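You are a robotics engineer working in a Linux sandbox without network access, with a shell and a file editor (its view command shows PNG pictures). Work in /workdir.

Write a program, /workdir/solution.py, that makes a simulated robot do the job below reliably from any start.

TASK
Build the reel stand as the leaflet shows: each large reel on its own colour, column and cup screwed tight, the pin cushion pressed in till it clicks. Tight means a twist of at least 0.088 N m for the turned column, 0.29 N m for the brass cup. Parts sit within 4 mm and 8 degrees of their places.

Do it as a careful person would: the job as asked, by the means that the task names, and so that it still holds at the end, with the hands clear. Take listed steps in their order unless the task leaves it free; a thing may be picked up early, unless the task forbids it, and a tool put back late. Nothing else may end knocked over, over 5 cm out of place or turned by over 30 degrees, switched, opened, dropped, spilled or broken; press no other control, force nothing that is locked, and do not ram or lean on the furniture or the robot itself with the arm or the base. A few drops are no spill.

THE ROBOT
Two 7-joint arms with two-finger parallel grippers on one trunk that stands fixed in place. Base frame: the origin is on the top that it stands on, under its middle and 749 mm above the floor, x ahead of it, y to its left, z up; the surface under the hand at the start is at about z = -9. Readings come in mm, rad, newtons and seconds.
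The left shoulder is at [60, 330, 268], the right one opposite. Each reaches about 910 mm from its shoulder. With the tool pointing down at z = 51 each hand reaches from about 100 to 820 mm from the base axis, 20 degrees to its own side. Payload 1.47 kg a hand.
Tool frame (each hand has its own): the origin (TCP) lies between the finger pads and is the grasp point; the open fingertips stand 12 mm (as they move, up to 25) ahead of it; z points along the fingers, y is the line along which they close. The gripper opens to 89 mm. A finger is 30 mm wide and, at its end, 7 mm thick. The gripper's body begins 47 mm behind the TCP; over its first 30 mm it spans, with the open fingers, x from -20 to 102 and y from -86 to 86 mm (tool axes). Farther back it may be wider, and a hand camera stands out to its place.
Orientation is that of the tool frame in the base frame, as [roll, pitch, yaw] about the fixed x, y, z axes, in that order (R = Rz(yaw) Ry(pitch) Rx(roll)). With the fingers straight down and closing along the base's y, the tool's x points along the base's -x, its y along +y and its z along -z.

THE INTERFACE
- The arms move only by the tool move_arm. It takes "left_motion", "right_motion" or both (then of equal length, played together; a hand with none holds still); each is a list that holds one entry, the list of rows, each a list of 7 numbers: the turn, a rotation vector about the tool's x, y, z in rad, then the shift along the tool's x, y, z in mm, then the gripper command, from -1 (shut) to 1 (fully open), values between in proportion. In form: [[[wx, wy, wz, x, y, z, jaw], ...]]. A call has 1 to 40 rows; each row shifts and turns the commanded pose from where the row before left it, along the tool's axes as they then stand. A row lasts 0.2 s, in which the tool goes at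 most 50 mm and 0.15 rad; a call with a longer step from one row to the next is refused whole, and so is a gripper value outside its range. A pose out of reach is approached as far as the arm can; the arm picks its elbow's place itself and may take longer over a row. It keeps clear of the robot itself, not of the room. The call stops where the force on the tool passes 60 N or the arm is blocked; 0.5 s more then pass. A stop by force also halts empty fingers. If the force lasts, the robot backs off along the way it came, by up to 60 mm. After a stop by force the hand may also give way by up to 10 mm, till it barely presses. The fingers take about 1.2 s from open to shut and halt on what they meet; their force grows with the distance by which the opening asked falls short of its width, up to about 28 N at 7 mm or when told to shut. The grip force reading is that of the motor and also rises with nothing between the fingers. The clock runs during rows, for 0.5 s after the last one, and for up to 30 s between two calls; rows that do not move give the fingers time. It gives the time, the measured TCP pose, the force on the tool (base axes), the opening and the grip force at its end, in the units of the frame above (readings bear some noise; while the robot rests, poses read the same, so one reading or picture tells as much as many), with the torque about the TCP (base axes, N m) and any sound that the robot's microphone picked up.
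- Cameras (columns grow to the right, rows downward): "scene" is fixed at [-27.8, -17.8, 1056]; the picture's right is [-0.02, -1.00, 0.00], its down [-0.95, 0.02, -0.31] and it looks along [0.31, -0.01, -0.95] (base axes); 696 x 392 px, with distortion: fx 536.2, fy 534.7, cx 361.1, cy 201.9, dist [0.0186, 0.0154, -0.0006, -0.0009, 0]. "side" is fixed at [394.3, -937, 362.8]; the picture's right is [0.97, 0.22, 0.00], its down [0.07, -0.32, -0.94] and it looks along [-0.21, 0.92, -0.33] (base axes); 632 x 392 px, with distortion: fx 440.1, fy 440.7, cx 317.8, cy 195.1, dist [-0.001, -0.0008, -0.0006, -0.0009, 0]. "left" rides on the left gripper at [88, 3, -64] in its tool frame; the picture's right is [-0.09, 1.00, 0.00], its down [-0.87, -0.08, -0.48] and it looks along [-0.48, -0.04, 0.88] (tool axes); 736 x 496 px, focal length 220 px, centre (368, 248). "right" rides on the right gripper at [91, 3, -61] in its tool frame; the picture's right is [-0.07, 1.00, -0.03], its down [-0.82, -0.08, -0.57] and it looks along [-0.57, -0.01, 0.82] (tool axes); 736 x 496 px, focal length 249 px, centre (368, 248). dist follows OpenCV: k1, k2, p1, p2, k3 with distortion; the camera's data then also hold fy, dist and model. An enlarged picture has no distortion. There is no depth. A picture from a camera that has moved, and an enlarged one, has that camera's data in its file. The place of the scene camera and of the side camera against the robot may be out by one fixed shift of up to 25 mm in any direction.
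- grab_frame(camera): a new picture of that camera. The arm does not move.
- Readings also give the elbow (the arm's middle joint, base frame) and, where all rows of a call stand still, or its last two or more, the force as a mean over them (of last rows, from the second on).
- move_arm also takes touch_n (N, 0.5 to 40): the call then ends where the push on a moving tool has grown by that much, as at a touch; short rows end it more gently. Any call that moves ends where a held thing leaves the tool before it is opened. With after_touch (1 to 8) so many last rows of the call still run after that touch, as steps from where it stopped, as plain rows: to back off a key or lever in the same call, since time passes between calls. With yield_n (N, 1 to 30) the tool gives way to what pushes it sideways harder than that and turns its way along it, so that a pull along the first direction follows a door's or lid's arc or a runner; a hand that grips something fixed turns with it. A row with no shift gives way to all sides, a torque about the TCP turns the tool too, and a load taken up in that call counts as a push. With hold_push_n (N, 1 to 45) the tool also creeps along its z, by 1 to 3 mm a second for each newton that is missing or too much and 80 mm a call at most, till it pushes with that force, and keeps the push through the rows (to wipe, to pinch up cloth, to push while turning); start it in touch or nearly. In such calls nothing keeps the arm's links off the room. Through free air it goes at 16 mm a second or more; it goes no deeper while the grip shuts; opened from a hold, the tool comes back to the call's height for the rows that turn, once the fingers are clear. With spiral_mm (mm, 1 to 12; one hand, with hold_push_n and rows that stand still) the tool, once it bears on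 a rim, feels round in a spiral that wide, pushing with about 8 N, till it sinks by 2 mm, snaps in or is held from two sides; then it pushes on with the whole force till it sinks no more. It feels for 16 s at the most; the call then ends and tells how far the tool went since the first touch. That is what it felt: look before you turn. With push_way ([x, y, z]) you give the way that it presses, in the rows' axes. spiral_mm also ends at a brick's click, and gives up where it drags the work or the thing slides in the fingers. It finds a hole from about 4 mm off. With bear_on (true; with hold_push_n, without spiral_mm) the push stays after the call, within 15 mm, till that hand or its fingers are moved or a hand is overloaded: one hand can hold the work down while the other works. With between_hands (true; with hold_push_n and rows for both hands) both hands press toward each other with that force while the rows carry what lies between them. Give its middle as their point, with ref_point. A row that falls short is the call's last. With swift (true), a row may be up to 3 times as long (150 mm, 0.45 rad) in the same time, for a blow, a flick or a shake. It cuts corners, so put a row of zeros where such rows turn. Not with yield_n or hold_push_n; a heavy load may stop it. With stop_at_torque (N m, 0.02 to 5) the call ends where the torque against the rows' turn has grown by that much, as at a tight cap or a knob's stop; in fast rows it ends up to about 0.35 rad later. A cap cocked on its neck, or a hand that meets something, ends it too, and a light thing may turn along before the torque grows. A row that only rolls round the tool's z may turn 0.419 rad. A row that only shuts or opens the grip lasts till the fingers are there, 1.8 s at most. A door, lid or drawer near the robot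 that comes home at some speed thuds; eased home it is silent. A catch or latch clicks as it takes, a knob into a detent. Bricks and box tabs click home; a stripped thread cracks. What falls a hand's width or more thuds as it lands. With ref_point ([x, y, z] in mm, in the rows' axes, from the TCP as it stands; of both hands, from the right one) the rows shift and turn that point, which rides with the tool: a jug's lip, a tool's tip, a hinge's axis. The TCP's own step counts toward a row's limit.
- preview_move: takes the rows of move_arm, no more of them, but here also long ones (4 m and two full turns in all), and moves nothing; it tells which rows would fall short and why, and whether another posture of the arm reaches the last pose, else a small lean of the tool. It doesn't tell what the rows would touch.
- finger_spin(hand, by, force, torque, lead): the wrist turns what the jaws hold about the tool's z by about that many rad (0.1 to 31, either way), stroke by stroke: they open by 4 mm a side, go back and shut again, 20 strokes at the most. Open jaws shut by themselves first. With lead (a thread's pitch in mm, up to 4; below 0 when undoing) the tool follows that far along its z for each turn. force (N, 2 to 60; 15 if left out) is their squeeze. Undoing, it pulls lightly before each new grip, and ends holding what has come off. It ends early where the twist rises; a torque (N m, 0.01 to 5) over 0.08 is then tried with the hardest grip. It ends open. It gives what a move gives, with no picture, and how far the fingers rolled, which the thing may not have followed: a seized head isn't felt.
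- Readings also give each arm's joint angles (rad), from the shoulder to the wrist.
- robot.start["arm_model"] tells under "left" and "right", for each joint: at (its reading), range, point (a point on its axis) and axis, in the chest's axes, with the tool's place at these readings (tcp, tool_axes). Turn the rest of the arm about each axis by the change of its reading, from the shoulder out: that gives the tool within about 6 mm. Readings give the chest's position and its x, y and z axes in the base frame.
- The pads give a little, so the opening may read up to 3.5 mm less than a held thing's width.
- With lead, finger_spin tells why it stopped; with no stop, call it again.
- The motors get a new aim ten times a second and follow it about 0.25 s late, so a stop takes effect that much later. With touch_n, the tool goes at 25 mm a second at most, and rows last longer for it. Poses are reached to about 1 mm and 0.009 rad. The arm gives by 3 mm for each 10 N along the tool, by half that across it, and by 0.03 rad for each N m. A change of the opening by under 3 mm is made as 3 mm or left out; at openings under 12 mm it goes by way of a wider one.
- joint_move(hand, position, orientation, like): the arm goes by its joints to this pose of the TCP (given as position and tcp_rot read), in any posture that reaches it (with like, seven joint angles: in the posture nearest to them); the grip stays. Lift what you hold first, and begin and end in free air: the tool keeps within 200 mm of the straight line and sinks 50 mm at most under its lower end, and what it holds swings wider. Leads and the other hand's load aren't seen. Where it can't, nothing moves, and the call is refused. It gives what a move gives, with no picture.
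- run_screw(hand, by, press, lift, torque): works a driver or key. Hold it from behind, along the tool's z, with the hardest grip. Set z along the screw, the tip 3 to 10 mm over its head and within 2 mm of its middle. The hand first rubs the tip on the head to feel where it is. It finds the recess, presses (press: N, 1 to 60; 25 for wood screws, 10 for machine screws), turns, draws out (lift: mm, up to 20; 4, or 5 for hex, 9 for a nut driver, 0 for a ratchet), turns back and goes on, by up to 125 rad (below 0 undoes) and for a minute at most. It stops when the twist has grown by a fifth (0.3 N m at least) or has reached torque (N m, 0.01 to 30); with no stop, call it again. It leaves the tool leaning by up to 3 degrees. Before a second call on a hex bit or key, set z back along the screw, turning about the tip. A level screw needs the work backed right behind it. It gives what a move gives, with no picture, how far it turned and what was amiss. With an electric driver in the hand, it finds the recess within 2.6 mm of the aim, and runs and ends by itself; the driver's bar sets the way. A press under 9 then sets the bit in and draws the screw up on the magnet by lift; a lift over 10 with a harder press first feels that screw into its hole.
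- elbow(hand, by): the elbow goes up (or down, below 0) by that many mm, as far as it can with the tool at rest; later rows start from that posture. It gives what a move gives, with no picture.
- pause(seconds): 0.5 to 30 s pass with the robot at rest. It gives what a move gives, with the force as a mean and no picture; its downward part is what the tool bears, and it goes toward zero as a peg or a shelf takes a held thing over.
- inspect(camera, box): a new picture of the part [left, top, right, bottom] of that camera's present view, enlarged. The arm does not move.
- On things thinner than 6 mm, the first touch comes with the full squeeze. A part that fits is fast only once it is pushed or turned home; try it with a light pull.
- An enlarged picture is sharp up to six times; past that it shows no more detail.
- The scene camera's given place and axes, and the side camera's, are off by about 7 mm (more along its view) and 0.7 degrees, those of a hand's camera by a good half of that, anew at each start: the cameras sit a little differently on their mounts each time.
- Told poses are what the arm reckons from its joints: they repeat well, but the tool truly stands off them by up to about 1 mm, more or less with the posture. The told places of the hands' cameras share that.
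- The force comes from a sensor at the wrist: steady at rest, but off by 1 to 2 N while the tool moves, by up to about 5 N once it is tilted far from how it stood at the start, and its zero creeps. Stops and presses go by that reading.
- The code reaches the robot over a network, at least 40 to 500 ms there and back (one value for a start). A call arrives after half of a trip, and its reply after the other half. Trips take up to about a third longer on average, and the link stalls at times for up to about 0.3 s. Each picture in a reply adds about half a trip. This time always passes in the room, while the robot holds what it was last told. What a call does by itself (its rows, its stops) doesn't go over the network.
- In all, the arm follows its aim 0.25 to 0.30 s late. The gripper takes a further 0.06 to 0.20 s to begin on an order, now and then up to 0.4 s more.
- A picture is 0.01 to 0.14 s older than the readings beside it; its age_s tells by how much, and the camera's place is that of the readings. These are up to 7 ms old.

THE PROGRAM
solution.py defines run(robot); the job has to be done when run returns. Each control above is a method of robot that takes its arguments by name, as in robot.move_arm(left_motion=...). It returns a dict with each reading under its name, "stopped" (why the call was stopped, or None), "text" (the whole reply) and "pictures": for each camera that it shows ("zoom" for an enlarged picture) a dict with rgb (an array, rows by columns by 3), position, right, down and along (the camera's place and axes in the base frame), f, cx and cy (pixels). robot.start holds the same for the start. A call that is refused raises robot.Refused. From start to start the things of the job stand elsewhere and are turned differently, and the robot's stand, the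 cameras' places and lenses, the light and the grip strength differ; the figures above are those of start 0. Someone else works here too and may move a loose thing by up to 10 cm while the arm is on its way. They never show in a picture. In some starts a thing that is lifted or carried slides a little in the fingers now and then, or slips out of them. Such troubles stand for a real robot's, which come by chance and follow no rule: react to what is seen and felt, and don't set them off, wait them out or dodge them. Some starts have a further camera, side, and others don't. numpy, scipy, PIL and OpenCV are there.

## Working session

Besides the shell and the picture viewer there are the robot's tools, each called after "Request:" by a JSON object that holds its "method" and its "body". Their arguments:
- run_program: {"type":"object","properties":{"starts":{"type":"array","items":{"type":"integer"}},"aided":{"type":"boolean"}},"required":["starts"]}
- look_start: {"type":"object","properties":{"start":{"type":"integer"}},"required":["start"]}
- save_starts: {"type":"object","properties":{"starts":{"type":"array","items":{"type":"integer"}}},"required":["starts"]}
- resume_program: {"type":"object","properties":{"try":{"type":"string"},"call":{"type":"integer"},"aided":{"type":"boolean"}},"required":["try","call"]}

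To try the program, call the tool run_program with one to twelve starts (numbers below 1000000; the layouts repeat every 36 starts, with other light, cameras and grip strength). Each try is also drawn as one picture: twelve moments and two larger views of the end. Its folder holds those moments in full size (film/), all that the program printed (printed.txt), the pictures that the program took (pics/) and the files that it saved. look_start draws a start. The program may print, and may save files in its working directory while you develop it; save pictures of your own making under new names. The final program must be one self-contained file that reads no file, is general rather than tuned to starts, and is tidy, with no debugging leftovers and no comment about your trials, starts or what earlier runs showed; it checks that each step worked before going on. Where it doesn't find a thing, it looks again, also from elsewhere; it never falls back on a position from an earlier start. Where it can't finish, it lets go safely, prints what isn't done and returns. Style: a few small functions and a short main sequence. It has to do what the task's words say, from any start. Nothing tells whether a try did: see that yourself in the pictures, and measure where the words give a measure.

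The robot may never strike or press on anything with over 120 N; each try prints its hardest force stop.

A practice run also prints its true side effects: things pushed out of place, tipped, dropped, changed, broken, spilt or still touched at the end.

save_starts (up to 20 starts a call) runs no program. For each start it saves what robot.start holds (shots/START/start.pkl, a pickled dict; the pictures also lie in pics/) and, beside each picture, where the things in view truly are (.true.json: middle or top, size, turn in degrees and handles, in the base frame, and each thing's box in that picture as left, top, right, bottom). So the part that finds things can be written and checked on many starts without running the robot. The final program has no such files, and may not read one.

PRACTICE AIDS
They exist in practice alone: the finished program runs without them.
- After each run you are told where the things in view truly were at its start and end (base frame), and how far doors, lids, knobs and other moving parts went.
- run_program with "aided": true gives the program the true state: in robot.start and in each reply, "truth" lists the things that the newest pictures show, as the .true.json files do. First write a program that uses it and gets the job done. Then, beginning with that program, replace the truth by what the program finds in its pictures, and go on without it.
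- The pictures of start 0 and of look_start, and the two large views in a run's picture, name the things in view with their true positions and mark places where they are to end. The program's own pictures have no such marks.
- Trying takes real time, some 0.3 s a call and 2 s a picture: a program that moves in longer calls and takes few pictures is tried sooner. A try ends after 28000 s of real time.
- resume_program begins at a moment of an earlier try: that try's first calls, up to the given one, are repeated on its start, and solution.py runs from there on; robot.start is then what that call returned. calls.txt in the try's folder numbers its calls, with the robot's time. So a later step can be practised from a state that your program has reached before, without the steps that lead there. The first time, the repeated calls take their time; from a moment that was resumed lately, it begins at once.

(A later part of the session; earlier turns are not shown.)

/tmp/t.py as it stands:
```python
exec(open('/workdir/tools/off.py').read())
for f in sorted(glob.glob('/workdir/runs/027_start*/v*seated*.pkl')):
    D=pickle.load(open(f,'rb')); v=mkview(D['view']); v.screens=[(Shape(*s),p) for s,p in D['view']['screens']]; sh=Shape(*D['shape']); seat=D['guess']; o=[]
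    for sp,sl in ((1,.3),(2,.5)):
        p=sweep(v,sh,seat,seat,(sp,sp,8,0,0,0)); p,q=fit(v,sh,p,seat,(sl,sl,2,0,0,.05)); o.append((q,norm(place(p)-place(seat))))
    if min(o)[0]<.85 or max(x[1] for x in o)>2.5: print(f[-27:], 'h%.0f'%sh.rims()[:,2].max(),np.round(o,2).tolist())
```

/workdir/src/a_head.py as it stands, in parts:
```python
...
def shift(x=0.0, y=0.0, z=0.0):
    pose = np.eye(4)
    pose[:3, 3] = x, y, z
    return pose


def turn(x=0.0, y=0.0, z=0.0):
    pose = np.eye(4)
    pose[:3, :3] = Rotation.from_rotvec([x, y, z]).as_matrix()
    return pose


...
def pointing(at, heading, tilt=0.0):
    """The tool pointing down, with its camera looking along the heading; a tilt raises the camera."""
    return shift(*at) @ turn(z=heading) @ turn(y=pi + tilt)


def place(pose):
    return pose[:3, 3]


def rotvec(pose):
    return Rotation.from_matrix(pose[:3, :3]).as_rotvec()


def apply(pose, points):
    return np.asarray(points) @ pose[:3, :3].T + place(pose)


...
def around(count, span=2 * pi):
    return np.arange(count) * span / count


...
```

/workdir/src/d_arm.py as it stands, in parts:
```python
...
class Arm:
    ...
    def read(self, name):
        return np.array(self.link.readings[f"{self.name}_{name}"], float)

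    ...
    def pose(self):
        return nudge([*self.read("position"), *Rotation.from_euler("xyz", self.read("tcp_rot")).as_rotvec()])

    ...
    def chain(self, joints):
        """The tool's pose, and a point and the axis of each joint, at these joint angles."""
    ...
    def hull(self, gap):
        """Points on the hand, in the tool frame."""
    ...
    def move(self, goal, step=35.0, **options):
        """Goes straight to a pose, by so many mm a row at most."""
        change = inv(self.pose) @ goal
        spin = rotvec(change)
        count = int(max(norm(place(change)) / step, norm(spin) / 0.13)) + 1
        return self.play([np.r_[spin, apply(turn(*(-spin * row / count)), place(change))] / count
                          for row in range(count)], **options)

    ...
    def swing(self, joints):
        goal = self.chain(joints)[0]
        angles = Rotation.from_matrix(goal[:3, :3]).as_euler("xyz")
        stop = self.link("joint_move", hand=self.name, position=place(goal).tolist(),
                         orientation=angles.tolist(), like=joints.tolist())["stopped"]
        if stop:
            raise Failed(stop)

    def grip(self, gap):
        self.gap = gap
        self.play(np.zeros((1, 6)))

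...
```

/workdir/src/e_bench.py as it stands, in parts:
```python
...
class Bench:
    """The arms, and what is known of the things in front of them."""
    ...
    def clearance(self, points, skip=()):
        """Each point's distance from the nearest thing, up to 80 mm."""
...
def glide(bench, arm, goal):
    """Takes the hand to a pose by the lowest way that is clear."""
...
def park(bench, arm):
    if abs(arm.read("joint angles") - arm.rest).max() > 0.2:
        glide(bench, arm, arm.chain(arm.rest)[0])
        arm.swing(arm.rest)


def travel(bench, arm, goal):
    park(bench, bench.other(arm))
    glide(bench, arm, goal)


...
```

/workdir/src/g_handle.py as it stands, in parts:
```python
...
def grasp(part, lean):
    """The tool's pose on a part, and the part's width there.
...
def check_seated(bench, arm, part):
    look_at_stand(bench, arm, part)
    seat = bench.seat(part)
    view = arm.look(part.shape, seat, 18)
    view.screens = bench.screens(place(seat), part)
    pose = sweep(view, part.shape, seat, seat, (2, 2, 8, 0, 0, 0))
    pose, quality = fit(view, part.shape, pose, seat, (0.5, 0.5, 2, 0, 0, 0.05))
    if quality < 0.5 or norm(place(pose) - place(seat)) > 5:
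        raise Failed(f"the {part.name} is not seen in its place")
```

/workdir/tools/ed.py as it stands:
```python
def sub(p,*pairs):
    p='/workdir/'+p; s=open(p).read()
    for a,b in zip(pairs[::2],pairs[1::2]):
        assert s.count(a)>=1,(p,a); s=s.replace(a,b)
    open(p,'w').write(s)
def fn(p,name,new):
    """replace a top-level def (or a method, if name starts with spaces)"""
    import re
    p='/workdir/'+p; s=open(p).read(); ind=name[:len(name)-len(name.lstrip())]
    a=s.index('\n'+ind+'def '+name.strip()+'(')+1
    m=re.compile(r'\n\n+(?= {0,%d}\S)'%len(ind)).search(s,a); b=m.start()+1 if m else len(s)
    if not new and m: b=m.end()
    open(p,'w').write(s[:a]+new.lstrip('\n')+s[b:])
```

```bash
cd /workdir && sed -i 's/(0.5, 0.5, 2, 0, 0, 0.05)/(0.3, 0.3, 0.5, 0, 0, 0.05)/' src/g_handle.py && tools/mk dev/hooks.py && sed -i 's/((1,.3),(2,.5))/((2,.3),)/; s/sl,sl,2,/sl,sl,.5,/' /tmp/t.py && python3 /tmp/t.py
```

```text
1454 /workdir/solution.py
7_start184/v0272_seated.pkl h45 [[0.83, 1.17]]
7_start184/v0294_seated.pkl h45 [[0.81, 0.48]]
7_start184/v0549_seated.pkl h45 [[0.87, 3.01]]
7_start184/v0574_seated.pkl h45 [[0.94, 3.22]]
7_start184/v0600_seated.pkl h45 [[0.94, 3.11]]
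7_start184/v0702_seated.pkl h31 [[0.81, 3.04]]
7_start184/v0728_seated.pkl h31 [[0.8, 1.21]]
7_start198/v0615_seated.pkl h44 [[0.94, 3.52]]
7_start198/v0671_seated.pkl h44 [[0.95, 2.59]]
/v0242_check_seated_bad.pkl h50 [[0.27, 4.81]]
/v0303_check_seated_bad.pkl h50 [[0.28, 3.87]]
/v0359_check_seated_bad.pkl h50 [[0.27, 4.93]]
/v0420_check_seated_bad.pkl h50 [[0.31, 2.52]]
/v0476_check_seated_bad.pkl h50 [[0.25, 4.64]]
/v0537_check_seated_bad.pkl h50 [[0.29, 4.43]]
/v0591_check_seated_bad.pkl h50 [[0.25, 4.87]]
7_start204/v0544_seated.pkl h41 [[0.95, 3.73]]
7_start204/v0567_seated.pkl h41 [[0.94, 3.93]]
7_start204/v0590_seated.pkl h41 [[0.92, 3.35]]
7_start204/v0636_seated.pkl h28 [[0.82, 3.48]]
7_start209/v1049_seated.pkl h44 [[0.95, 5.07]]
7_start209/v1104_seated.pkl h44 [[0.95, 4.05]]
7_start209/v1128_seated.pkl h44 [[0.95, 2.74]]
7_start209/v1251_seated.pkl h30 [[0.94, 2.53]]
7_start209/v1277_seated.pkl h30 [[0.96, 3.19]]
7_start210/v0606_seated.pkl h46 [[0.95, 2.68]]
7_start210/v0657_seated.pkl h46 [[0.96, 3.36]]
7_start213/v0272_seated.pkl h43 [[0.82, 1.44]]
7_start213/v0599_seated.pkl h43 [[0.91, 3.35]]
7_start213/v0622_seated.pkl h43 [[0.95, 2.96]]
7_start213/v0645_seated.pkl h43 [[0.95, 3.87]]
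7_start213/v0694_seated.pkl h30 [[0.84, 0.74]]
7_start215/v0670_seated.pkl h44 [[0.95, 3.85]]
7_start215/v0698_seated.pkl h44 [[0.94, 3.44]]
7_start215/v0773_seated.pkl h30 [[0.77, 2.02]]
7_start215/v0898_seated.pkl h30 [[0.93, 2.73]]
```

Request:
{"method": "run_program", "body": {"starts": [184,213,200,227,239,241,242,243], "aided": true}}

```text
start 184: the program ran to its end; ended at 836 s after 647 calls; force stops 0; side effects: rs pin3 is still touched; picture: runs/028_start184/film.png
truly, at the start (base frame, mm): reel stand base middle [182.0, 133.0, 23.0], turned 154.0 degrees; large red reel middle [72.0, -71.0, 18.0], turned 32.0 degrees; large yellow reel middle [151.0, 518.0, 18.0], turned 35.0 degrees; large green reel middle [386.0, -205.0, 18.0], turned 32.0 degrees; large blue reel middle [120.0, -123.0, 18.0], turned 95.0 degrees; large pink reel middle [446.0, 376.0, 18.0], turned 145.0 degrees; upper tier middle [308.0, -117.0, 9.0], turned -82.0 degrees; brass pin middle [241.0, 451.0, 23.0], turned 50.0 degrees; small white reel middle [345.0, 190.0, 10.0], turned -152.0 degrees; brass pin middle [235.0, 415.0, 23.0], turned 82.0 degrees; small white reel middle [92.0, 251.0, 10.0], turned -77.0 degrees; brass pin middle [228.0, 379.0, 23.0], turned -73.0 degrees; small white reel middle [360.0, 61.0, 10.0], turned 10.0 degrees; brass pin middle [222.0, 343.0, 23.0], turned -156.0 degrees; small white reel middle [258.0, -209.0, 10.0], turned -100.0 degrees; turned column middle [417.0, -96.0, 10.0], turned -87.0 degrees
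truly, at the end (base frame, mm): reel stand base middle [185.0, 127.0, 23.0], turned 155.0 degrees; large red reel middle [211.0, 182.0, 36.0], turned 159.0 degrees; large yellow reel middle [141.0, 168.0, 36.0], turned 2.0 degrees; large green reel middle [132.0, 97.0, 36.0], turned 135.0 degrees; large blue reel middle [197.0, 67.0, 36.0], turned 117.0 degrees; large pink reel middle [246.0, 119.0, 36.0], turned 135.0 degrees; upper tier middle [185.0, 127.0, 101.0], turned -25.0 degrees; brass pin middle [241.0, 451.0, 23.0], turned 50.0 degrees; small white reel middle [345.0, 190.0, 10.0], turned -152.0 degrees; brass pin middle [235.0, 415.0, 23.0], turned 82.0 degrees; small white reel middle [92.0, 251.0, 10.0], turned -77.0 degrees; brass pin middle [228.0, 379.0, 23.0], turned -73.0 degrees; small white reel middle [360.0, 61.0, 10.0], turned 10.0 degrees; brass pin middle [222.0, 342.0, 93.0], turned -156.0 degrees; small white reel middle [258.0, -209.0, 10.0], turned -100.0 degrees; turned column middle [185.0, 127.0, 70.0], turned -134.0 degrees
pin: no hand can get at the pin's place
pin: joint_move was refused: it found no way there; nothing moved
pin: joint_move was refused: it found no way there; nothing moved
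pin: joint_move was refused: it found no way there; nothing moved
pin: joint_move was refused: it found no way there; nothing moved
pin: joint_move was refused: it found no way there; nothing moved
pin: joint_move was refused: it found no way there; nothing moved
Stopped, as the pin could not be fitted. Not done: pin, pin, pin, pin, small reel, small reel, small reel, small reel, cushion.
The hands could not be cleared: joint_move was refused: it found no way there; nothing moved.

start 213: the program ran to its end; ended at 2523 s after 1725 calls; force stops 0; side effects: none; picture: runs/028_start213/film.png
truly, at the start (base frame, mm): reel stand base middle [271.0, -73.0, 25.0], turned -101.0 degrees; large red reel middle [337.0, 144.0, 20.0], turned 91.0 degrees; large yellow reel middle [325.0, 241.0, 20.0], turned 102.0 degrees; large green reel middle [274.0, -381.0, 20.0], turned -21.0 degrees; large blue reel middle [432.0, -141.0, 20.0], turned -26.0 degrees; large pink reel middle [219.0, 174.0, 20.0], turned 120.0 degrees; upper tier middle [213.0, -256.0, 12.0], turned 70.0 degrees; brass pin middle [423.0, -246.0, 25.0], turned 69.0 degrees; small white reel middle [482.0, -200.0, 13.0], turned -73.0 degrees; brass pin middle [418.0, -281.0, 25.0], turned -135.0 degrees; small white reel middle [151.0, 94.0, 13.0], turned 127.0 degrees; brass pin middle [413.0, -316.0, 25.0], turned -145.0 degrees; small white reel middle [53.0, 226.0, 13.0], turned -162.0 degrees; brass pin middle [408.0, -351.0, 25.0], turned -53.0 degrees; small white reel middle [174.0, -463.0, 13.0], turned -3.0 degrees; turned column middle [428.0, -10.0, 13.0], turned 178.0 degrees
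truly, at the end (base frame, mm): reel stand base middle [272.0, -71.0, 25.0], turned -102.0 degrees; large red reel middle [215.0, -59.0, 38.0], turned 108.0 degrees; large yellow reel middle [242.0, -123.0, 38.0], turned 10.0 degrees; large green reel middle [312.0, -115.0, 38.0], turned -88.0 degrees; large blue reel middle [325.0, -47.0, 38.0], turned 35.0 degrees; upper tier middle [272.0, -71.0, 101.0], turned 86.0 degrees; brass pin middle [230.0, -68.0, 111.0], turned 50.0 degrees; small white reel middle [269.0, -114.0, 116.0], turned 138.0 degrees; brass pin middle [269.0, -114.0, 111.0], turned -57.0 degrees; small white reel middle [230.0, -69.0, 116.0], turned 42.0 degrees; brass pin middle [316.0, -74.0, 111.0], turned -178.0 degrees; small white reel middle [53.0, 226.0, 13.0], turned -162.0 degrees; brass pin middle [276.0, -27.0, 111.0], turned 35.0 degrees; small white reel middle [316.0, -74.0, 116.0], turned -178.0 degrees; turned column middle [272.0, -71.0, 70.0], turned 161.0 degrees; brass cup middle [272.0, -71.0, 129.0], turned 90.0 degrees
small reel: stopped in row 1 (left hand): the arm was blocked (forearm on something outside); the commanded pose is now the measured one
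small reel: stopped in row 1 (left hand): the arm was blocked (forearm on something outside); the commanded pose is now the measured one
small reel: stopped in row 1 (left hand): the arm was blocked (forearm on something outside); the commanded pose is now the measured one
small reel: stopped in row 1 (left hand): the arm was blocked (forearm on something outside); the commanded pose is now the measured one
small reel: no hand can get at the small reel
small reel: no hand can get at the small reel
small reel: the small reel is not where it was seen
small reel: the small reel is not where it was seen
Stopped, as the small reel could not be fitted. Not done: small reel, cushion.

start 200: the program ran to its end; ended at 2478 s after 1341 calls; force stops 0; side effects: none; picture: runs/028_start200/film.png
truly, at the start (base frame, mm): reel stand base middle [193.0, 145.0, 21.0], turned -166.0 degrees; large red reel middle [42.0, 231.0, 16.0], turned 137.0 degrees; large yellow reel middle [16.0, 79.0, 16.0], turned 127.0 degrees; large green reel middle [326.0, 40.0, 16.0], turned 148.0 degrees; large blue reel middle [346.0, 206.0, 16.0], turned 175.0 degrees; large pink reel middle [359.0, 432.0, 16.0], turned -146.0 degrees; upper tier middle [125.0, -99.0, 9.0], turned 75.0 degrees; brass pin middle [301.0, -34.0, 21.0], turned -53.0 degrees; small white reel middle [328.0, 157.0, 10.0], turned -159.0 degrees; brass pin middle [299.0, -67.0, 21.0], turned -74.0 degrees; small white reel middle [152.0, -318.0, 10.0], turned 117.0 degrees; brass pin middle [297.0, -101.0, 21.0], turned -22.0 degrees; small white reel middle [226.0, -19.0, 10.0], turned -128.0 degrees; brass pin middle [295.0, -134.0, 21.0], turned -136.0 degrees; small white reel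 middle [442.0, 327.0, 10.0], turned -123.0 degrees; turned column middle [348.0, 308.0, 10.0], turned -68.0 degrees
truly, at the end (base frame, mm): reel stand base middle [196.0, 139.0, 21.0], turned 180.0 degrees; large red reel middle [197.0, 193.0, 33.0], turned -68.0 degrees; large yellow reel middle [144.0, 156.0, 33.0], turned -125.0 degrees; large green reel middle [164.0, 93.0, 33.0], turned 126.0 degrees; large blue reel middle [229.0, 93.0, 33.0], turned 92.0 degrees; large pink reel middle [250.0, 156.0, 33.0], turned -90.0 degrees; upper tier middle [197.0, 138.0, 92.0], turned 90.0 degrees; brass pin middle [197.0, 179.0, 102.0], turned -93.0 degrees; small white reel middle [198.0, 178.0, 107.0], turned -52.0 degrees; brass pin middle [156.0, 139.0, 102.0], turned -23.0 degrees; small white reel middle [152.0, -318.0, 10.0], turned 117.0 degrees; brass pin middle [196.0, 98.0, 102.0], turned 129.0 degrees; small white reel middle [156.0, 139.0, 107.0], turned -92.0 degrees; brass pin middle [237.0, 138.0, 102.0], turned -78.0 degrees; small white reel middle [197.0, 98.0, 107.0], turned 17.0 degrees; turned column middle [196.0, 139.0, 63.0], turned 108.0 degrees
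small reel: no hand can get at the small reel
small reel: the fingers were held up on their way
small reel: the fingers were held up on their way
small reel: no hand can get at the small reel
small reel: no hand can get at the small reel
small reel: the small reel is not where it was seen
small reel: no hand can get at the small reel
Stopped, as the small reel could not be fitted. Not done: small reel, cushion.

start 227: the program ran to its end; ended at 719 s after 468 calls; force stops 0; side effects: rs pink is still touched; picture: runs/028_start227/film.png
truly, at the start (base frame, mm): reel stand base middle [304.0, 24.0, 16.0], turned -119.0 degrees; large red reel middle [574.0, -301.0, 11.0], turned 62.0 degrees; large yellow reel middle [421.0, -357.0, 11.0], turned 160.0 degrees; large green reel middle [243.0, -368.0, 11.0], turned -103.0 degrees; large blue reel middle [500.0, -198.0, 11.0], turned -158.0 degrees; large pink reel middle [158.0, 214.0, 11.0], turned 39.0 degrees; upper tier middle [293.0, -253.0, 4.0], turned -132.0 degrees; brass pin middle [412.0, -140.0, 16.0], turned 94.0 degrees; small white reel middle [455.0, -50.0, 4.0], turned -176.0 degrees; brass pin middle [412.0, -174.0, 16.0], turned -5.0 degrees; small white reel middle [303.0, 301.0, 4.0], turned -149.0 degrees; brass pin middle [413.0, -208.0, 16.0], turned 40.0 degrees; small white reel middle [447.0, -298.0, 4.0], turned 143.0 degrees; brass pin middle [413.0, -243.0, 16.0], turned 160.0 degrees; small white reel middle [329.0, 248.0, 4.0], turned 31.0 degrees; turned column middle [133.0, -19.0, 4.0], turned 163.0 degrees
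truly, at the end (base frame, mm): reel stand base middle [304.0, 24.0, 16.0], turned -119.0 degrees; large red reel middle [253.0, 52.0, 28.0], turned -77.0 degrees; large yellow reel middle [261.0, -14.0, 28.0], turned 167.0 degrees; large green reel middle [328.0, -27.0, 28.0], turned -175.0 degrees; large blue reel middle [360.0, 31.0, 28.0], turned 176.0 degrees; large pink reel middle [157.0, 213.0, 82.0], turned 39.0 degrees; upper tier middle [293.0, -253.0, 4.0], turned -132.0 degrees; brass pin middle [412.0, -140.0, 16.0], turned 94.0 degrees; small white reel middle [455.0, -50.0, 4.0], turned -176.0 degrees; brass pin middle [412.0, -174.0, 16.0], turned -5.0 degrees; small white reel middle [303.0, 301.0, 4.0], turned -149.0 degrees; brass pin middle [413.0, -208.0, 16.0], turned 40.0 degrees; small white reel middle [447.0, -298.0, 4.0], turned 143.0 degrees; brass pin middle [413.0, -243.0, 16.0], turned 160.0 degrees; small white reel middle [329.0, 248.0, 4.0], turned 31.0 degrees; turned column middle [304.0, 24.0, 60.0], turned 66.0 degrees
large reel: no hand can get at the large reel's place
large reel: joint_move was refused: it found no way there; nothing moved
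large reel: joint_move was refused: it found no way there; nothing moved
large reel: joint_move was refused: it found no way there; nothing moved
large reel: joint_move was refused: it found no way there; nothing moved
large reel: joint_move was refused: it found no way there; nothing moved
large reel: joint_move was refused: it found no way there; nothing moved
Stopped, as the large reel could not be fitted. Not done: large reel, tier, cup, pin, pin, pin, pin, small reel, small reel, small reel, small reel, cushion.
The hands could not be cleared: joint_move was refused: it found no way there; nothing moved.

start 239: the program ran to its end; ended at 1556 s after 1142 calls; force stops 0; side effects: none; picture: runs/028_start239/film.png
truly, at the start (base frame, mm): reel stand base middle [319.0, 7.0, 23.0], turned -96.0 degrees; large red reel middle [506.0, -270.0, 18.0], turned 161.0 degrees; large yellow reel middle [162.0, 37.0, 18.0], turned -179.0 degrees; large green reel middle [318.0, 272.0, 18.0], turned -150.0 degrees; large blue reel middle [171.0, 344.0, 18.0], turned 170.0 degrees; large pink reel middle [472.0, 59.0, 18.0], turned 152.0 degrees; upper tier middle [218.0, -251.0, 10.0], turned -62.0 degrees; brass pin middle [363.0, -144.0, 23.0], turned 79.0 degrees; small white reel middle [438.0, -297.0, 11.0], turned -178.0 degrees; brass pin middle [381.0, -175.0, 23.0], turned -8.0 degrees; small white reel middle [455.0, 270.0, 11.0], turned -7.0 degrees; brass pin middle [399.0, -206.0, 23.0], turned 5.0 degrees; small white reel middle [261.0, 168.0, 11.0], turned 159.0 degrees; brass pin middle [417.0, -237.0, 23.0], turned 175.0 degrees; small white reel middle [101.0, -236.0, 11.0], turned 6.0 degrees; turned column middle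 [396.0, 158.0, 11.0], turned -55.0 degrees
truly, at the end (base frame, mm): reel stand base middle [319.0, 7.0, 23.0], turned -96.0 degrees; large red reel middle [260.0, 13.0, 36.0], turned -132.0 degrees; large yellow reel middle [294.0, -47.0, 36.0], turned 79.0 degrees; large green reel middle [364.0, -32.0, 36.0], turned 154.0 degrees; large blue reel middle [370.0, 37.0, 36.0], turned -159.0 degrees; large pink reel middle [307.0, 67.0, 36.0], turned 129.0 degrees; upper tier middle [319.0, 7.0, 99.0], turned -6.0 degrees; brass pin middle [275.0, 12.0, 110.0], turned 46.0 degrees; small white reel middle [323.0, 51.0, 115.0], turned -44.0 degrees; brass pin middle [314.0, -36.0, 110.0], turned 47.0 degrees; small white reel middle [361.0, 2.0, 115.0], turned -130.0 degrees; brass pin middle [362.0, 2.0, 110.0], turned 5.0 degrees; small white reel middle [275.0, 12.0, 115.0], turned 66.0 degrees; brass pin middle [323.0, 51.0, 110.0], turned -109.0 degrees; small white reel middle [314.0, -35.0, 115.0], turned 40.0 degrees; turned column middle [319.0, 7.0, 69.0], turned -36.0 degrees
large reel: the fingers did not get hold
The reel stand is built.

start 241: the program ran to its end; ended at 1549 s after 1197 calls; force stops 0; side effects: none; picture: runs/028_start241/film.png
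truly, at the start (base frame, mm): reel stand base middle [313.0, 12.0, 23.0], turned -94.0 degrees; large red reel middle [472.0, 111.0, 18.0], turned 21.0 degrees; large yellow reel middle [301.0, -333.0, 18.0], turned 52.0 degrees; large green reel middle [358.0, 203.0, 18.0], turned -179.0 degrees; large blue reel middle [150.0, 224.0, 18.0], turned -15.0 degrees; large pink reel middle [76.0, 155.0, 18.0], turned 123.0 degrees; upper tier middle [241.0, -200.0, 9.0], turned -67.0 degrees; brass pin middle [501.0, -83.0, 23.0], turned 9.0 degrees; small white reel middle [379.0, -195.0, 10.0], turned -84.0 degrees; brass pin middle [490.0, -121.0, 23.0], turned -33.0 degrees; small white reel middle [462.0, 311.0, 10.0], turned 23.0 degrees; brass pin middle [480.0, -158.0, 23.0], turned -90.0 degrees; small white reel middle [418.0, -291.0, 10.0], turned 55.0 degrees; brass pin middle [469.0, -195.0, 23.0], turned -6.0 degrees; small white reel middle [156.0, 35.0, 10.0], turned 107.0 degrees; turned column middle [195.0, 137.0, 10.0], turned -117.0 degrees
truly, at the end (base frame, mm): reel stand base middle [313.0, 13.0, 23.0], turned -94.0 degrees; large red reel middle [249.0, 18.0, 37.0], turned 36.0 degrees; large yellow reel middle [289.0, -46.0, 37.0], turned 111.0 degrees; large green reel middle [362.0, -29.0, 37.0], turned 105.0 degrees; large blue reel middle [367.0, 46.0, 37.0], turned 74.0 degrees; upper tier middle [313.0, 13.0, 106.0], turned -90.0 degrees; brass pin middle [266.0, 13.0, 118.0], turned 61.0 degrees; small white reel middle [314.0, -34.0, 123.0], turned -12.0 degrees; brass pin middle [314.0, -34.0, 118.0], turned 27.0 degrees; small white reel middle [313.0, 61.0, 123.0], turned -91.0 degrees; brass pin middle [360.0, 14.0,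 118.0], turned -107.0 degrees; small white reel middle [360.0, 14.0, 123.0], turned 14.0 degrees; brass pin middle [312.0, 61.0, 118.0], turned 73.0 degrees; small white reel middle [267.0, 14.0, 123.0], turned 158.0 degrees; turned column middle [313.0, 13.0, 73.0], turned 116.0 degrees; brass cup middle [313.0, 13.0, 137.0], turned -120.0 degrees
tier: the fingers did not get hold
pin: the pin is not seen in its place
pin: the pin is not seen in its place
The reel stand is built.

start 242: the program ran to its end; ended at 1522 s after 1098 calls; force stops 0; side effects: none; picture: runs/028_start242/film.png
truly, at the start (base frame, mm): reel stand base middle [295.0, 87.0, 23.0], turned -86.0 degrees; large red reel middle [454.0, 364.0, 18.0], turned -7.0 degrees; large yellow reel middle [312.0, 434.0, 18.0], turned 144.0 degrees; large green reel middle [563.0, -112.0, 18.0], turned -79.0 degrees; large blue reel middle [503.0, -151.0, 18.0], turned 113.0 degrees; large pink reel middle [157.0, 429.0, 18.0], turned 112.0 degrees; upper tier middle [260.0, -212.0, 11.0], turned -44.0 degrees; brass pin middle [390.0, -55.0, 23.0], turned 70.0 degrees; small white reel middle [401.0, -245.0, 11.0], turned -61.0 degrees; brass pin middle [391.0, -90.0, 23.0], turned -10.0 degrees; small white reel middle [296.0, -352.0, 11.0], turned 91.0 degrees; brass pin middle [392.0, -124.0, 23.0], turned 90.0 degrees; small white reel middle [180.0, 272.0, 11.0], turned 116.0 degrees; brass pin middle [394.0, -159.0, 23.0], turned -178.0 degrees; small white reel middle [468.0, -208.0, 11.0], turned -19.0 degrees; turned column middle [457.0, 95.0, 11.0], turned -100.0 degrees
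truly, at the end (base frame, mm): reel stand base middle [295.0, 88.0, 23.0], turned -86.0 degrees; large red reel middle [237.0, 84.0, 35.0], turned -78.0 degrees; large yellow reel middle [281.0, 33.0, 35.0], turned 135.0 degrees; large green reel middle [344.0, 58.0, 35.0], turned -95.0 degrees; large blue reel middle [339.0, 125.0, 35.0], turned 143.0 degrees; large pink reel middle [274.0, 142.0, 35.0], turned -164.0 degrees; upper tier middle [295.0, 89.0, 97.0], turned 94.0 degrees; brass pin middle [253.0, 86.0, 107.0], turned 105.0 degrees; small white reel middle [297.0, 47.0, 112.0], turned 19.0 degrees; brass pin middle [298.0, 47.0, 107.0], turned 28.0 degrees; small white reel middle [292.0, 131.0, 112.0], turned -156.0 degrees; brass pin middle [336.0, 91.0, 107.0], turned 142.0 degrees; small white reel middle [252.0, 86.0, 112.0], turned 140.0 degrees; brass pin middle [292.0, 131.0, 107.0], turned -124.0 degrees; small white reel middle [337.0, 90.0, 112.0], turned 30.0 degrees; turned column middle [295.0, 88.0, 67.0], turned -133.0 degrees
large reel: the large reel is not where it was seen
tier: stopped in row 6 (right hand): the held thing left the tool; the commanded pose is now the measured one
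The reel stand is built.

start 243: the program ran to its end; ended at 1284 s after 913 calls; force stops 0; side effects: none; picture: runs/028_start243/film.png
truly, at the start (base frame, mm): reel stand base middle [255.0, 122.0, 26.0], turned 77.0 degrees; large red reel middle [528.0, -127.0, 21.0], turned -91.0 degrees; large yellow reel middle [476.0, -67.0, 21.0], turned -132.0 degrees; large green reel middle [544.0, -243.0, 21.0], turned 175.0 degrees; large blue reel middle [333.0, 267.0, 21.0], turned 136.0 degrees; large pink reel middle [268.0, 376.0, 21.0], turned -87.0 degrees; upper tier middle [144.0, -170.0, 13.0], turned -101.0 degrees; brass pin middle [382.0, -75.0, 26.0], turned -35.0 degrees; small white reel middle [419.0, 212.0, 14.0], turned 0.0 degrees; brass pin middle [397.0, -109.0, 26.0], turned -49.0 degrees; small white reel middle [192.0, 339.0, 14.0], turned 88.0 degrees; brass pin middle [412.0, -144.0, 26.0], turned -87.0 degrees; small white reel middle [416.0, 399.0, 14.0], turned -63.0 degrees; brass pin middle [427.0, -178.0, 26.0], turned -127.0 degrees; small white reel middle [461.0, -284.0, 14.0], turned 126.0 degrees; turned column middle [429.0, 311.0, 14.0], turned -122.0 degrees
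truly, at the end (base frame, mm): reel stand base middle [257.0, 120.0, 26.0], turned 77.0 degrees; large red reel middle [319.0, 106.0, 40.0], turned 0.0 degrees; large yellow reel middle [289.0, 174.0, 40.0], turned -41.0 degrees; large green reel middle [215.0, 167.0, 40.0], turned -127.0 degrees; large blue reel middle [199.0, 95.0, 40.0], turned 91.0 degrees; large pink reel middle [262.0, 59.0, 40.0], turned -98.0 degrees; upper tier middle [257.0, 120.0, 107.0], turned -12.0 degrees; brass pin middle [302.0, 110.0, 118.0], turned -2.0 degrees; small white reel middle [302.0, 111.0, 123.0], turned 44.0 degrees; brass pin middle [267.0, 165.0, 118.0], turned -16.0 degrees; small white reel middle [267.0, 164.0, 123.0], turned 165.0 degrees; brass pin middle [212.0, 130.0, 118.0], turned -51.0 degrees; small white reel middle [213.0, 130.0, 123.0], turned -102.0 degrees; brass pin middle [248.0, 75.0, 118.0], turned -73.0 degrees; small white reel middle [247.0, 75.0, 123.0], turned -163.0 degrees; turned column middle [257.0, 120.0, 74.0], turned 161.0 degrees
The reel stand is built.
```

```bash
cd /workdir && cat > tools/lg <<'EOF'
#!/bin/bash
# lg rundir pattern nth-from-end lines
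d=$(ls -d /workdir/runs/*_start$1 | tail -1); n=$(grep -nE "$2" $d/log.txt | tail -${4:-1} | head -1 | cut -d: -f1); sed -n "$n,\$p" $d/log.txt | cut -c1-${W:-190} | awk '{k=$0; sub(/^[0-9]+ /,"",k); if(k==p){c++}else{if(c)print "   x" c+1; c=0; print}; p=k}' | head -${3:-20}
EOF
chmod +x tools/lg; tools/lg 184 PART 14; echo; tools/lg 227 PART 12; echo; tools/lg 213 PART 14; echo; tools/lg 200 PART 40; grep -c refused runs/028*/log.txt
```

```text
611 PART pin t 804.2 cpu 68
619   hover the pin right [222.5 342.4  47.2] tilt 0.00 rank 0 cost 6.1 of 131 (0,)
620    locate pin r q 0.95 at [221.5 341.9   0.3] moved [-1.  -0.6] -3.9
624    took 6.8 of 6.9 off [ 0.2  0.3 -0.5]
626 FAILED in glide joint_move was refused: it found no way there; nothing moved q 0.95
   x8
633 FAILED in hover no hand can get at the pin's place q 0.95
633 FAILED in insert no hand can get at the pin's place q 0.95
635 FAILED in glide joint_move was refused: it found no way there; nothing moved q 0.95
635 FAILED in clear_hands joint_move was refused: it found no way there; nothing moved q 0.95
637 FAILED in glide joint_move was refused: it found no way there; nothing moved q 0.95
637 FAILED in clear_hands joint_move was refused: it found no way there; nothing moved q 0.95
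639 FAILED in glide joint_move was refused: it found no way there; nothing moved q 0.95
639 FAILED in clear_hands joint_move was refused: it found no way there; nothing moved q 0.95

430 PART large reel t 685.3 cpu 55
433   hover the large reel right [156.5 214.1  33.7] tilt 0.00 rank 0 cost 3.7 of 199 (0,)
434    locate large reel r q 0.92 at [156.9 213.6  -9.7] moved [ 0.4 -0.5] 2.1
438    took 32.1 of 32.1 off [ 0.4 -0.2 -0.3]
440 FAILED in glide joint_move was refused: it found no way there; nothing moved q 0.92
   x15
454 FAILED in hover no hand can get at the large reel's place q 0.92
454 FAILED in insert no hand can get at the large reel's place q 0.92
456 FAILED in glide joint_move was refused: it found no way there; nothing moved q 0.92
456 FAILED in clear_hands joint_move was refused: it found no way there; nothing moved q 0.92
458 FAILED in glide joint_move was refused: it found no way there; nothing moved q 0.92
458 FAILED in clear_hands joint_move was refused: it found no way there; nothing moved q 0.92

1309 PART small reel t 1815.6 cpu 130
1314 FAILED in glide joint_move was refused: it found no way there; nothing moved q 0.85
   x3
1330       l p [56.7, 224.4, 400.3] j7 0.012 F [1.9, 0.1, -1.0] Tz 0.11 o 88.8 g 0.1   the arm was blocked (forearm on somethi
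1330 FAILED in glide stopped in row 1 (left hand): the arm was blocked (forearm on something outside); the commanded pose is now the measured one q 0.85
1330 FAILED in hover stopped in row 1 (left hand): the arm was blocked (forearm on something outside); the commanded pose is now the measured one q 0.85
1338   done clear_hands
1381 survey base [272.6 -72.  175.8] block [ 415 -299    8]; small [ 54 226  13]; cushi [ 339 -236   13] cpu 163
1381   done make_room
1385 FAILED in glide joint_move was refused: it found no way there; nothing moved q 0.29
   x3
1398       l p [56.0, 224.2, 400.4] j7 0.014 F [1.8, 0.1, -1.2] Tz 0.1 o 88.8 g 0.1   the arm was blocked (forearm on somethi
1398 FAILED in glide stopped in row 1 (left hand): the arm was blocked (forearm on something outside); the commanded pose is now the measured one q 0.29
1398 FAILED in hover stopped in row 1 (left hand): the arm was blocked (forearm on something outside); the commanded pose is now the measured one q 0.29

757 PART small reel t 1347.8 cpu 94
761 FAILED in glide joint_move was refused: it found no way there; nothing moved q 0.97
   x2
771     ["right hand out of reach, approached as far as the arm can: row 6 (row 6: the arm would meet the robot's body; short by 22.0 mm and 0.0 rad)"]
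772     ["right hand would fall short: row 1 (row 1: the arm would meet the robot's body; short by 190.0 mm and 0.0 rad; no clear posture reaches the last pose "]
779 FAILED in glide joint_move was refused: it found no way there; nothing moved q 0.97
   x3
791     ["right hand out of reach, approached as far as the arm can: row 6 (row 6: the arm would meet the robot's body; short by 19.0 mm and 0.0 rad)"]
792     ["right hand would fall short: row 1 (row 1: the arm would meet the robot's body; short by 147.0 mm and 0.0 rad; no clear posture reaches the last pose "]
799 FAILED in glide joint_move was refused: it found no way there; nothing moved q 0.97
806     ["right hand out of reach, approached as far as the arm can: row 4 (row 4: the arm would meet the robot's body; short by 23.0 mm and 0.0 rad)"]
807     ["right hand would fall short: row 1 (row 1: the arm would meet the robot's body; short by 258.0 mm and 0.0 rad; no clear posture reaches the last pose "]
815 FAILED in glide joint_move was refused: it found no way there; nothing moved q 0.97
821     ["right hand out of reach, approached as far as the arm can: row 4 (row 4: the arm would meet the robot's body; short by 22.0 mm and 0.0 rad)"]
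822     ["right hand would fall short: row 1 (row 1: the arm would meet the robot's body; short by 256.0 mm and 0.0 rad; no clear posture reaches the last pose "]
828 FAILED in glide joint_move was refused: it found no way there; nothing moved q 0.97
   x4
843     ["right hand out of reach, approached as far as the arm can: row 3 (row 3: the arm would meet the robot's body; short by 14.0 mm and 0.0 rad)"]
844     ["right hand would fall short: row 1 (row 1: the arm would meet the robot's body; short by 281.0 mm and 0.0 rad; no clear posture reaches the last pose "]
850 FAILED in glide joint_move was refused: it found no way there; nothing moved q 0.97
   x3
862     ["right hand out of reach, approached as far as the arm can: row 3 (row 3: the arm would meet the robot's body; short by 10.0 mm and 0.0 rad)"]
863     ["right hand would fall short: row 1 (row 1: the arm would meet the robot's body; short by 276.0 mm and 0.0 rad; no clear posture reaches the last pose "]
869 FAILED in glide joint_move was refused: it found no way there; nothing moved q 0.97
   x8
890 FAILED in hover no hand can get at the small reel q 0.97
   x2
898   done clear_hands
941 survey base [197.  137.5  90. ] block [299 -83   4]; small [ 152 -317    9]; cushi [194 321   9] cpu 126
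941   done make_room
946   hover the small reel right [ 157.3 -317.    34. ] tilt 0.60 rank 0 cost 11.1 of 28 (-0.6,)
947    locate small reel r q 0.96 at [ 151.7 -318.1   -4.7] moved [-0.  -1.2] -4.0
949     ["right hand out of reach, approached as far as the arm can: row 1 (row 1: the arm would meet the robot's body; short by 4.0 mm and 0.0 rad)"]
949 FAILED in take the fingers were held up on their way q 0.96
957   done clear_hands
1003 survey base [197.  137.7  89.9] block [300 -83   4]; small [ 152 -317    9]; cushi [194 320   9] cpu 152
1003   done make_room
1011     ["right hand would fall short: row 1 (row 1: the arm would meet the robot's body; short by 61.0 mm and 0.0 rad; no clear posture reaches the last pose f"]
1019     ["right hand out of reach, approached as far as the arm can: row 6 (row 6: the arm would meet the robot's body; short by 7.0 mm and 0.0 rad)"]
1020     ["right hand would fall short: row 1 (row 1: the arm would meet the robot's body; short by 137.0 mm and 0.0 rad; no clear posture reaches the last pose "]
runs/028_start184/log.txt:23
runs/028_start200/log.txt:36
runs/028_start213/log.txt:13
runs/028_start227/log.txt:29
runs/028_start239/log.txt:1
runs/028_start241/log.txt:10
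runs/028_start242/log.txt:0
runs/028_start243/log.txt:0
```

```bash
cd /workdir && sed -n '425,470p' runs/028_start227/calls.txt | awk '{printf "%s:%s:%s ", $1,$2,substr($4,1,5)}'; echo; cat > dev/e14.py <<'EOF'

def run(robot):
    np.set_printoptions(precision=2, suppress=True, linewidth=200)
    b = Bench(robot); L, R = b.arms
    def show(t): print(t, L.read('joint angles'), R.read('joint angles'), place(L.pose))
    show('start')
    R.gap = 0
    R.move(shift(z=100) @ R.pose); show('up')
    R.move(shift(x=100, y=-300) @ R.pose); show('away')
    L.swing(L.rest); show('tucked')
    R.move(shift(z=30) @ R.pose); show('right moved')
    R.move(shift(z=-30) @ R.pose, 3); show('right moved')
    R.swing(R.rest); show('right swung')
    L.grip(80); show('left grip')
    L.swing(L.rest); show('tucked')
    robot.pause(seconds=3); L.link('pause', seconds=1); show('pause')
EOF
tools/mk dev/e14.py
```

```text
425:681.9:move_ 426:683.3:move_ 427:685.3:move_ 428:685.6:inspe 429:686.2:inspe 430:686.8:grab_ 431:691.9:joint 432:692.9:move_ 433:693.2:previ 434:693.5:inspe 435:694.8:move_ 436:698.3:move_ 437:699.5:move_ 438:700.9:move_ 439:702.9:move_ 440:709.2:move_ 441:710.9:move_ 442:712.4:move_ 443:714.1:move_ 444:715.7:move_ 445:716.9:move_ 446:718.3:move_ 
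1381 /workdir/solution.py
```

Request:
{"method": "resume_program", "body": {"try": "028_start227", "call": 460}}

```text
refused: call: 1 to 446 in that try
```

Request:
{"method": "resume_program", "body": {"try": "028_start227", "call": 439}}

```text
start 227: the program ran to its end; ended at 725 s after 12 calls; force stops 0; side effects: rs pink is still touched; picture: runs/029_start227/film.png
truly, at the start (base frame, mm): reel stand base middle [304.0, 24.0, 16.0], turned -119.0 degrees; large red reel middle [574.0, -301.0, 11.0], turned 62.0 degrees; large yellow reel middle [421.0, -357.0, 11.0], turned 160.0 degrees; large green reel middle [243.0, -368.0, 11.0], turned -103.0 degrees; large blue reel middle [500.0, -198.0, 11.0], turned -158.0 degrees; large pink reel middle [158.0, 214.0, 11.0], turned 39.0 degrees; upper tier middle [293.0, -253.0, 4.0], turned -132.0 degrees; brass pin middle [412.0, -140.0, 16.0], turned 94.0 degrees; small white reel middle [455.0, -50.0, 4.0], turned -176.0 degrees; brass pin middle [412.0, -174.0, 16.0], turned -5.0 degrees; small white reel middle [303.0, 301.0, 4.0], turned -149.0 degrees; brass pin middle [413.0, -208.0, 16.0], turned 40.0 degrees; small white reel middle [447.0, -298.0, 4.0], turned 143.0 degrees; brass pin middle [413.0, -243.0, 16.0], turned 160.0 degrees; small white reel middle [329.0, 248.0, 4.0], turned 31.0 degrees; turned column middle [133.0, -19.0, 4.0], turned 163.0 degrees
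truly, at the end (base frame, mm): reel stand base middle [304.0, 24.0, 16.0], turned -119.0 degrees; large red reel middle [253.0, 52.0, 28.0], turned -77.0 degrees; large yellow reel middle [261.0, -14.0, 28.0], turned 167.0 degrees; large green reel middle [328.0, -27.0, 28.0], turned -175.0 degrees; large blue reel middle [360.0, 31.0, 28.0], turned 176.0 degrees; large pink reel middle [373.0, -330.0, 506.0], turned -46.0 degrees; upper tier middle [293.0, -253.0, 4.0], turned -132.0 degrees; brass pin middle [412.0, -140.0, 16.0], turned 94.0 degrees; small white reel middle [455.0, -50.0, 4.0], turned -176.0 degrees; brass pin middle [412.0, -174.0, 16.0], turned -5.0 degrees; small white reel middle [303.0, 301.0, 4.0], turned -149.0 degrees; brass pin middle [413.0, -208.0, 16.0], turned 40.0 degrees; small white reel middle [447.0, -298.0, 4.0], turned 143.0 degrees; brass pin middle [413.0, -243.0, 16.0], turned 160.0 degrees; small white reel middle [329.0, 248.0, 4.0], turned 31.0 degrees; turned column middle [304.0, 24.0, 60.0], turned 66.0 degrees
start [ 1.47  0.03 -1.51  1.1   0.02  2.35 -0.03] [ 1.34  0.41  0.06  1.86 -0.04  0.87 -0.12] [380.2 329.8 527. ]
up [ 1.47  0.03 -1.51  1.1   0.02  2.35 -0.03] [ 1.32  0.29  0.08  1.74 -0.03  1.11 -0.13] [380.2 329.8 527. ]
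away [ 1.47  0.03 -1.51  1.1   0.02  2.35 -0.03] [ 1.09 -0.53 -0.18  2.6  -0.11  1.07 -0.56] [380.2 329.8 527. ]
tucked [ 1.48  0.01 -1.5   1.1   0.01  2.35 -0.02] [ 1.1  -0.53 -0.18  2.59 -0.11  1.07 -0.56] [380.1 329.8 526.9]
right moved [ 1.47  0.02 -1.5   1.1   0.02  2.35 -0.03] [ 1.09 -0.56 -0.17  2.53 -0.1   1.16 -0.56] [380.2 330.  527. ]
right moved [ 1.46  0.03 -1.5   1.1   0.02  2.35 -0.03] [ 1.09 -0.53 -0.18  2.6  -0.1   1.07 -0.56] [380.2 329.8 527. ]
right swung [ 1.46  0.03 -1.5   1.1   0.02  2.35 -0.03] [ 0.12  0.01 -0.12  1.09  0.    2.36 -0.  ] [380.2 329.7 527. ]
left grip [ 1.46  0.03 -1.5   1.1   0.02  2.35 -0.03] [ 0.12  0.01 -0.12  1.09  0.    2.35 -0.  ] [380.2 329.8 527. ]
tucked [ 1.48  0.02 -1.5   1.1   0.01  2.35 -0.02] [ 0.12  0.01 -0.12  1.09  0.    2.35 -0.  ] [380.1 329.8 527. ]
pause [ 1.48  0.02 -1.5   1.1   0.01  2.35 -0.02] [ 0.12  0.01 -0.12  1.09  0.    2.35 -0.  ] [380.1 329.8 527. ]
```

```bash
cd /workdir && cat > /tmp/e.py <<'EOF'
exec(open('/workdir/tools/ed.py').read())
fn('src/e_bench.py','park','''def park(bench, arm):
    home = arm.chain(arm.rest)[0]
    if norm(place(arm.pose) - place(home)) > 10:
        glide(bench, arm, home)
        arm.swing(arm.rest)
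''')
EOF
python3 /tmp/e.py; cat > dev/e15.py <<'EOF'

import pickle
def run(robot):
    np.set_printoptions(precision=2, suppress=True, linewidth=200)
    b = Bench(robot); out = []; kinds = {}
    for arm in b.arms: arm.move(shift(min(0, 420 - arm.pose[0, 3]), 0, max(0, 300 - arm.pose[2, 3])) @ arm.pose)
    for arm in b.arms: park(b, arm)
    part = [p for p in b.loose if p.name == 'small reel'][0]
    for arm in b.arms:
        travel(b, arm, pointing((300, 0, 300), pi - arm.side * 0.9)); arm.grip(35)
        for xy in ((92, 251), (53, 226), (152, -318)):
            print(arm.name, xy)
            for lean in (0, -0.3, -0.6, -0.8, 0.3, 0.6):
                s = ''
                for spin in around(24):
                    tool = shift(*xy, -5) @ turn(z=spin) @ grasp(part, lean)[0]
                    if b.clearance(apply(tool, arm.hull(35))).min() < -8: s += ' '; continue
                    change = inv(arm.pose) @ tool
                    t = b.link('preview_move', **{f'{arm.name}_motion': [[np.r_[rotvec(change), place(change), 35 / 44.5 - 1].tolist()]]})['text']
                    c = 'Y' if 'fall short' not in t else '.' if 'no clear posture' in t else 'p'
                    kinds.setdefault(c, t); s += c; out.append((arm.name, xy, lean, spin, tool, t))
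                print('  %4.1f' % lean, s)
    for k in kinds.items(): print(k)
    pickle.dump(out, open('prev.pkl', 'wb'))
EOF
tools/mk dev/e15.py
```

```text
1390 /workdir/solution.py
```

Request:
{"method": "run_program", "body": {"starts": [0], "aided": true}}

```text
start 0: the program ran to its end; ended at 50 s after 291 calls; force stops 0; side effects: none; picture: runs/030_start0/film.png
truly, at the start (base frame, mm): reel stand base middle [267.0, 66.0, 20.0], turned -102.0 degrees; large red reel middle [193.0, -293.0, 15.0], turned 153.0 degrees; large yellow reel middle [274.0, 371.0, 15.0], turned -127.0 degrees; large green reel middle [458.0, -32.0, 15.0], turned 118.0 degrees; large blue reel middle [489.0, 334.0, 15.0], turned -112.0 degrees; large pink reel middle [503.0, 236.0, 15.0], turned 177.0 degrees; upper tier middle [201.0, -156.0, 6.0], turned -28.0 degrees; brass pin middle [367.0, 344.0, 20.0], turned -17.0 degrees; small white reel middle [387.0, -348.0, 7.0], turned 5.0 degrees; brass pin middle [348.0, 311.0, 20.0], turned -24.0 degrees; small white reel middle [452.0, 103.0, 7.0], turned 27.0 degrees; brass pin middle [328.0, 278.0, 20.0], turned -147.0 degrees; small white reel middle [261.0, -395.0, 7.0], turned -173.0 degrees; brass pin middle [308.0, 245.0, 20.0], turned -73.0 degrees; small white reel middle [455.0, 18.0, 7.0], turned -172.0 degrees; turned column middle [404.0, -227.0, 7.0], turned -83.0 degrees
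truly, at the end (base frame, mm): reel stand base middle [267.0, 66.0, 20.0], turned -102.0 degrees; large red reel middle [193.0, -293.0, 15.0], turned 153.0 degrees; large yellow reel middle [274.0, 371.0, 15.0], turned -127.0 degrees; large green reel middle [458.0, -32.0, 15.0], turned 118.0 degrees; large blue reel middle [489.0, 334.0, 15.0], turned -112.0 degrees; large pink reel middle [503.0, 236.0, 15.0], turned 177.0 degrees; upper tier middle [201.0, -156.0, 6.0], turned -28.0 degrees; brass pin middle [367.0, 344.0, 20.0], turned -17.0 degrees; small white reel middle [387.0, -348.0, 7.0], turned 5.0 degrees; brass pin middle [348.0, 311.0, 20.0], turned -24.0 degrees; small white reel middle [452.0, 103.0, 7.0], turned 27.0 degrees; brass pin middle [328.0, 278.0, 20.0], turned -147.0 degrees; small white reel middle [261.0, -395.0, 7.0], turned -173.0 degrees; brass pin middle [308.0, 245.0, 20.0], turned -73.0 degrees; small white reel middle [455.0, 18.0, 7.0], turned -172.0 degrees; turned column middle [404.0, -227.0, 7.0], turned -83.0 degrees
left (92, 251)
   0.0                         
  -0.3      ......             
  -0.6    ....Y.....           
  -0.8   ....YY......          
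   0.3                         
   0.6 .              ...     .
left (53, 226)
   0.0    .......     .     .  
  -0.3   .YYYYY...             
  -0.6 ..YYYYYYYY..            
  -0.8 ..YYp.YYYYY..           
   0.3               ..     .. 
   0.6             ..YYYYYYYYY.
left (152, -318)
   0.0           .    .      . 
  -0.3          ........       
  -0.6         ..........      
  -0.8        ............     
   0.3     .                .. 
   0.6 ......              ....
right (92, 251)
   0.0                         
  -0.3      ......             
  -0.6    ....Y.....           
  -0.8   ....YY......          
   0.3                         
   0.6 .              ..      .
right (53, 226)
   0.0    .......     .     .  
  -0.3   ..ppY....             
  -0.6 ...YpppYYYY.            
  -0.8 ..YY..YYYYY..           
   0.3               ..     .. 
   0.6             ...YYYY..p..
right (152, -318)
   0.0           .    .        
  -0.3          ........       
  -0.6         ..........      
  -0.8        ............     
   0.3     .                .. 
   0.6    ...              ... 
('.', 'left hand would fall short: row 1 (row 1: joint 4 at its end (1 is at the shoulder); short by 23.0 mm and 0.052 rad; no clear posture reaches the last pose from here)')
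('Y', 'every row is in reach')
('p', "left hand would fall short: row 1 (row 1: the arm would meet the robot's body; short by 45.0 mm and 0.157 rad; another posture of the arm reaches the last pose)")
```

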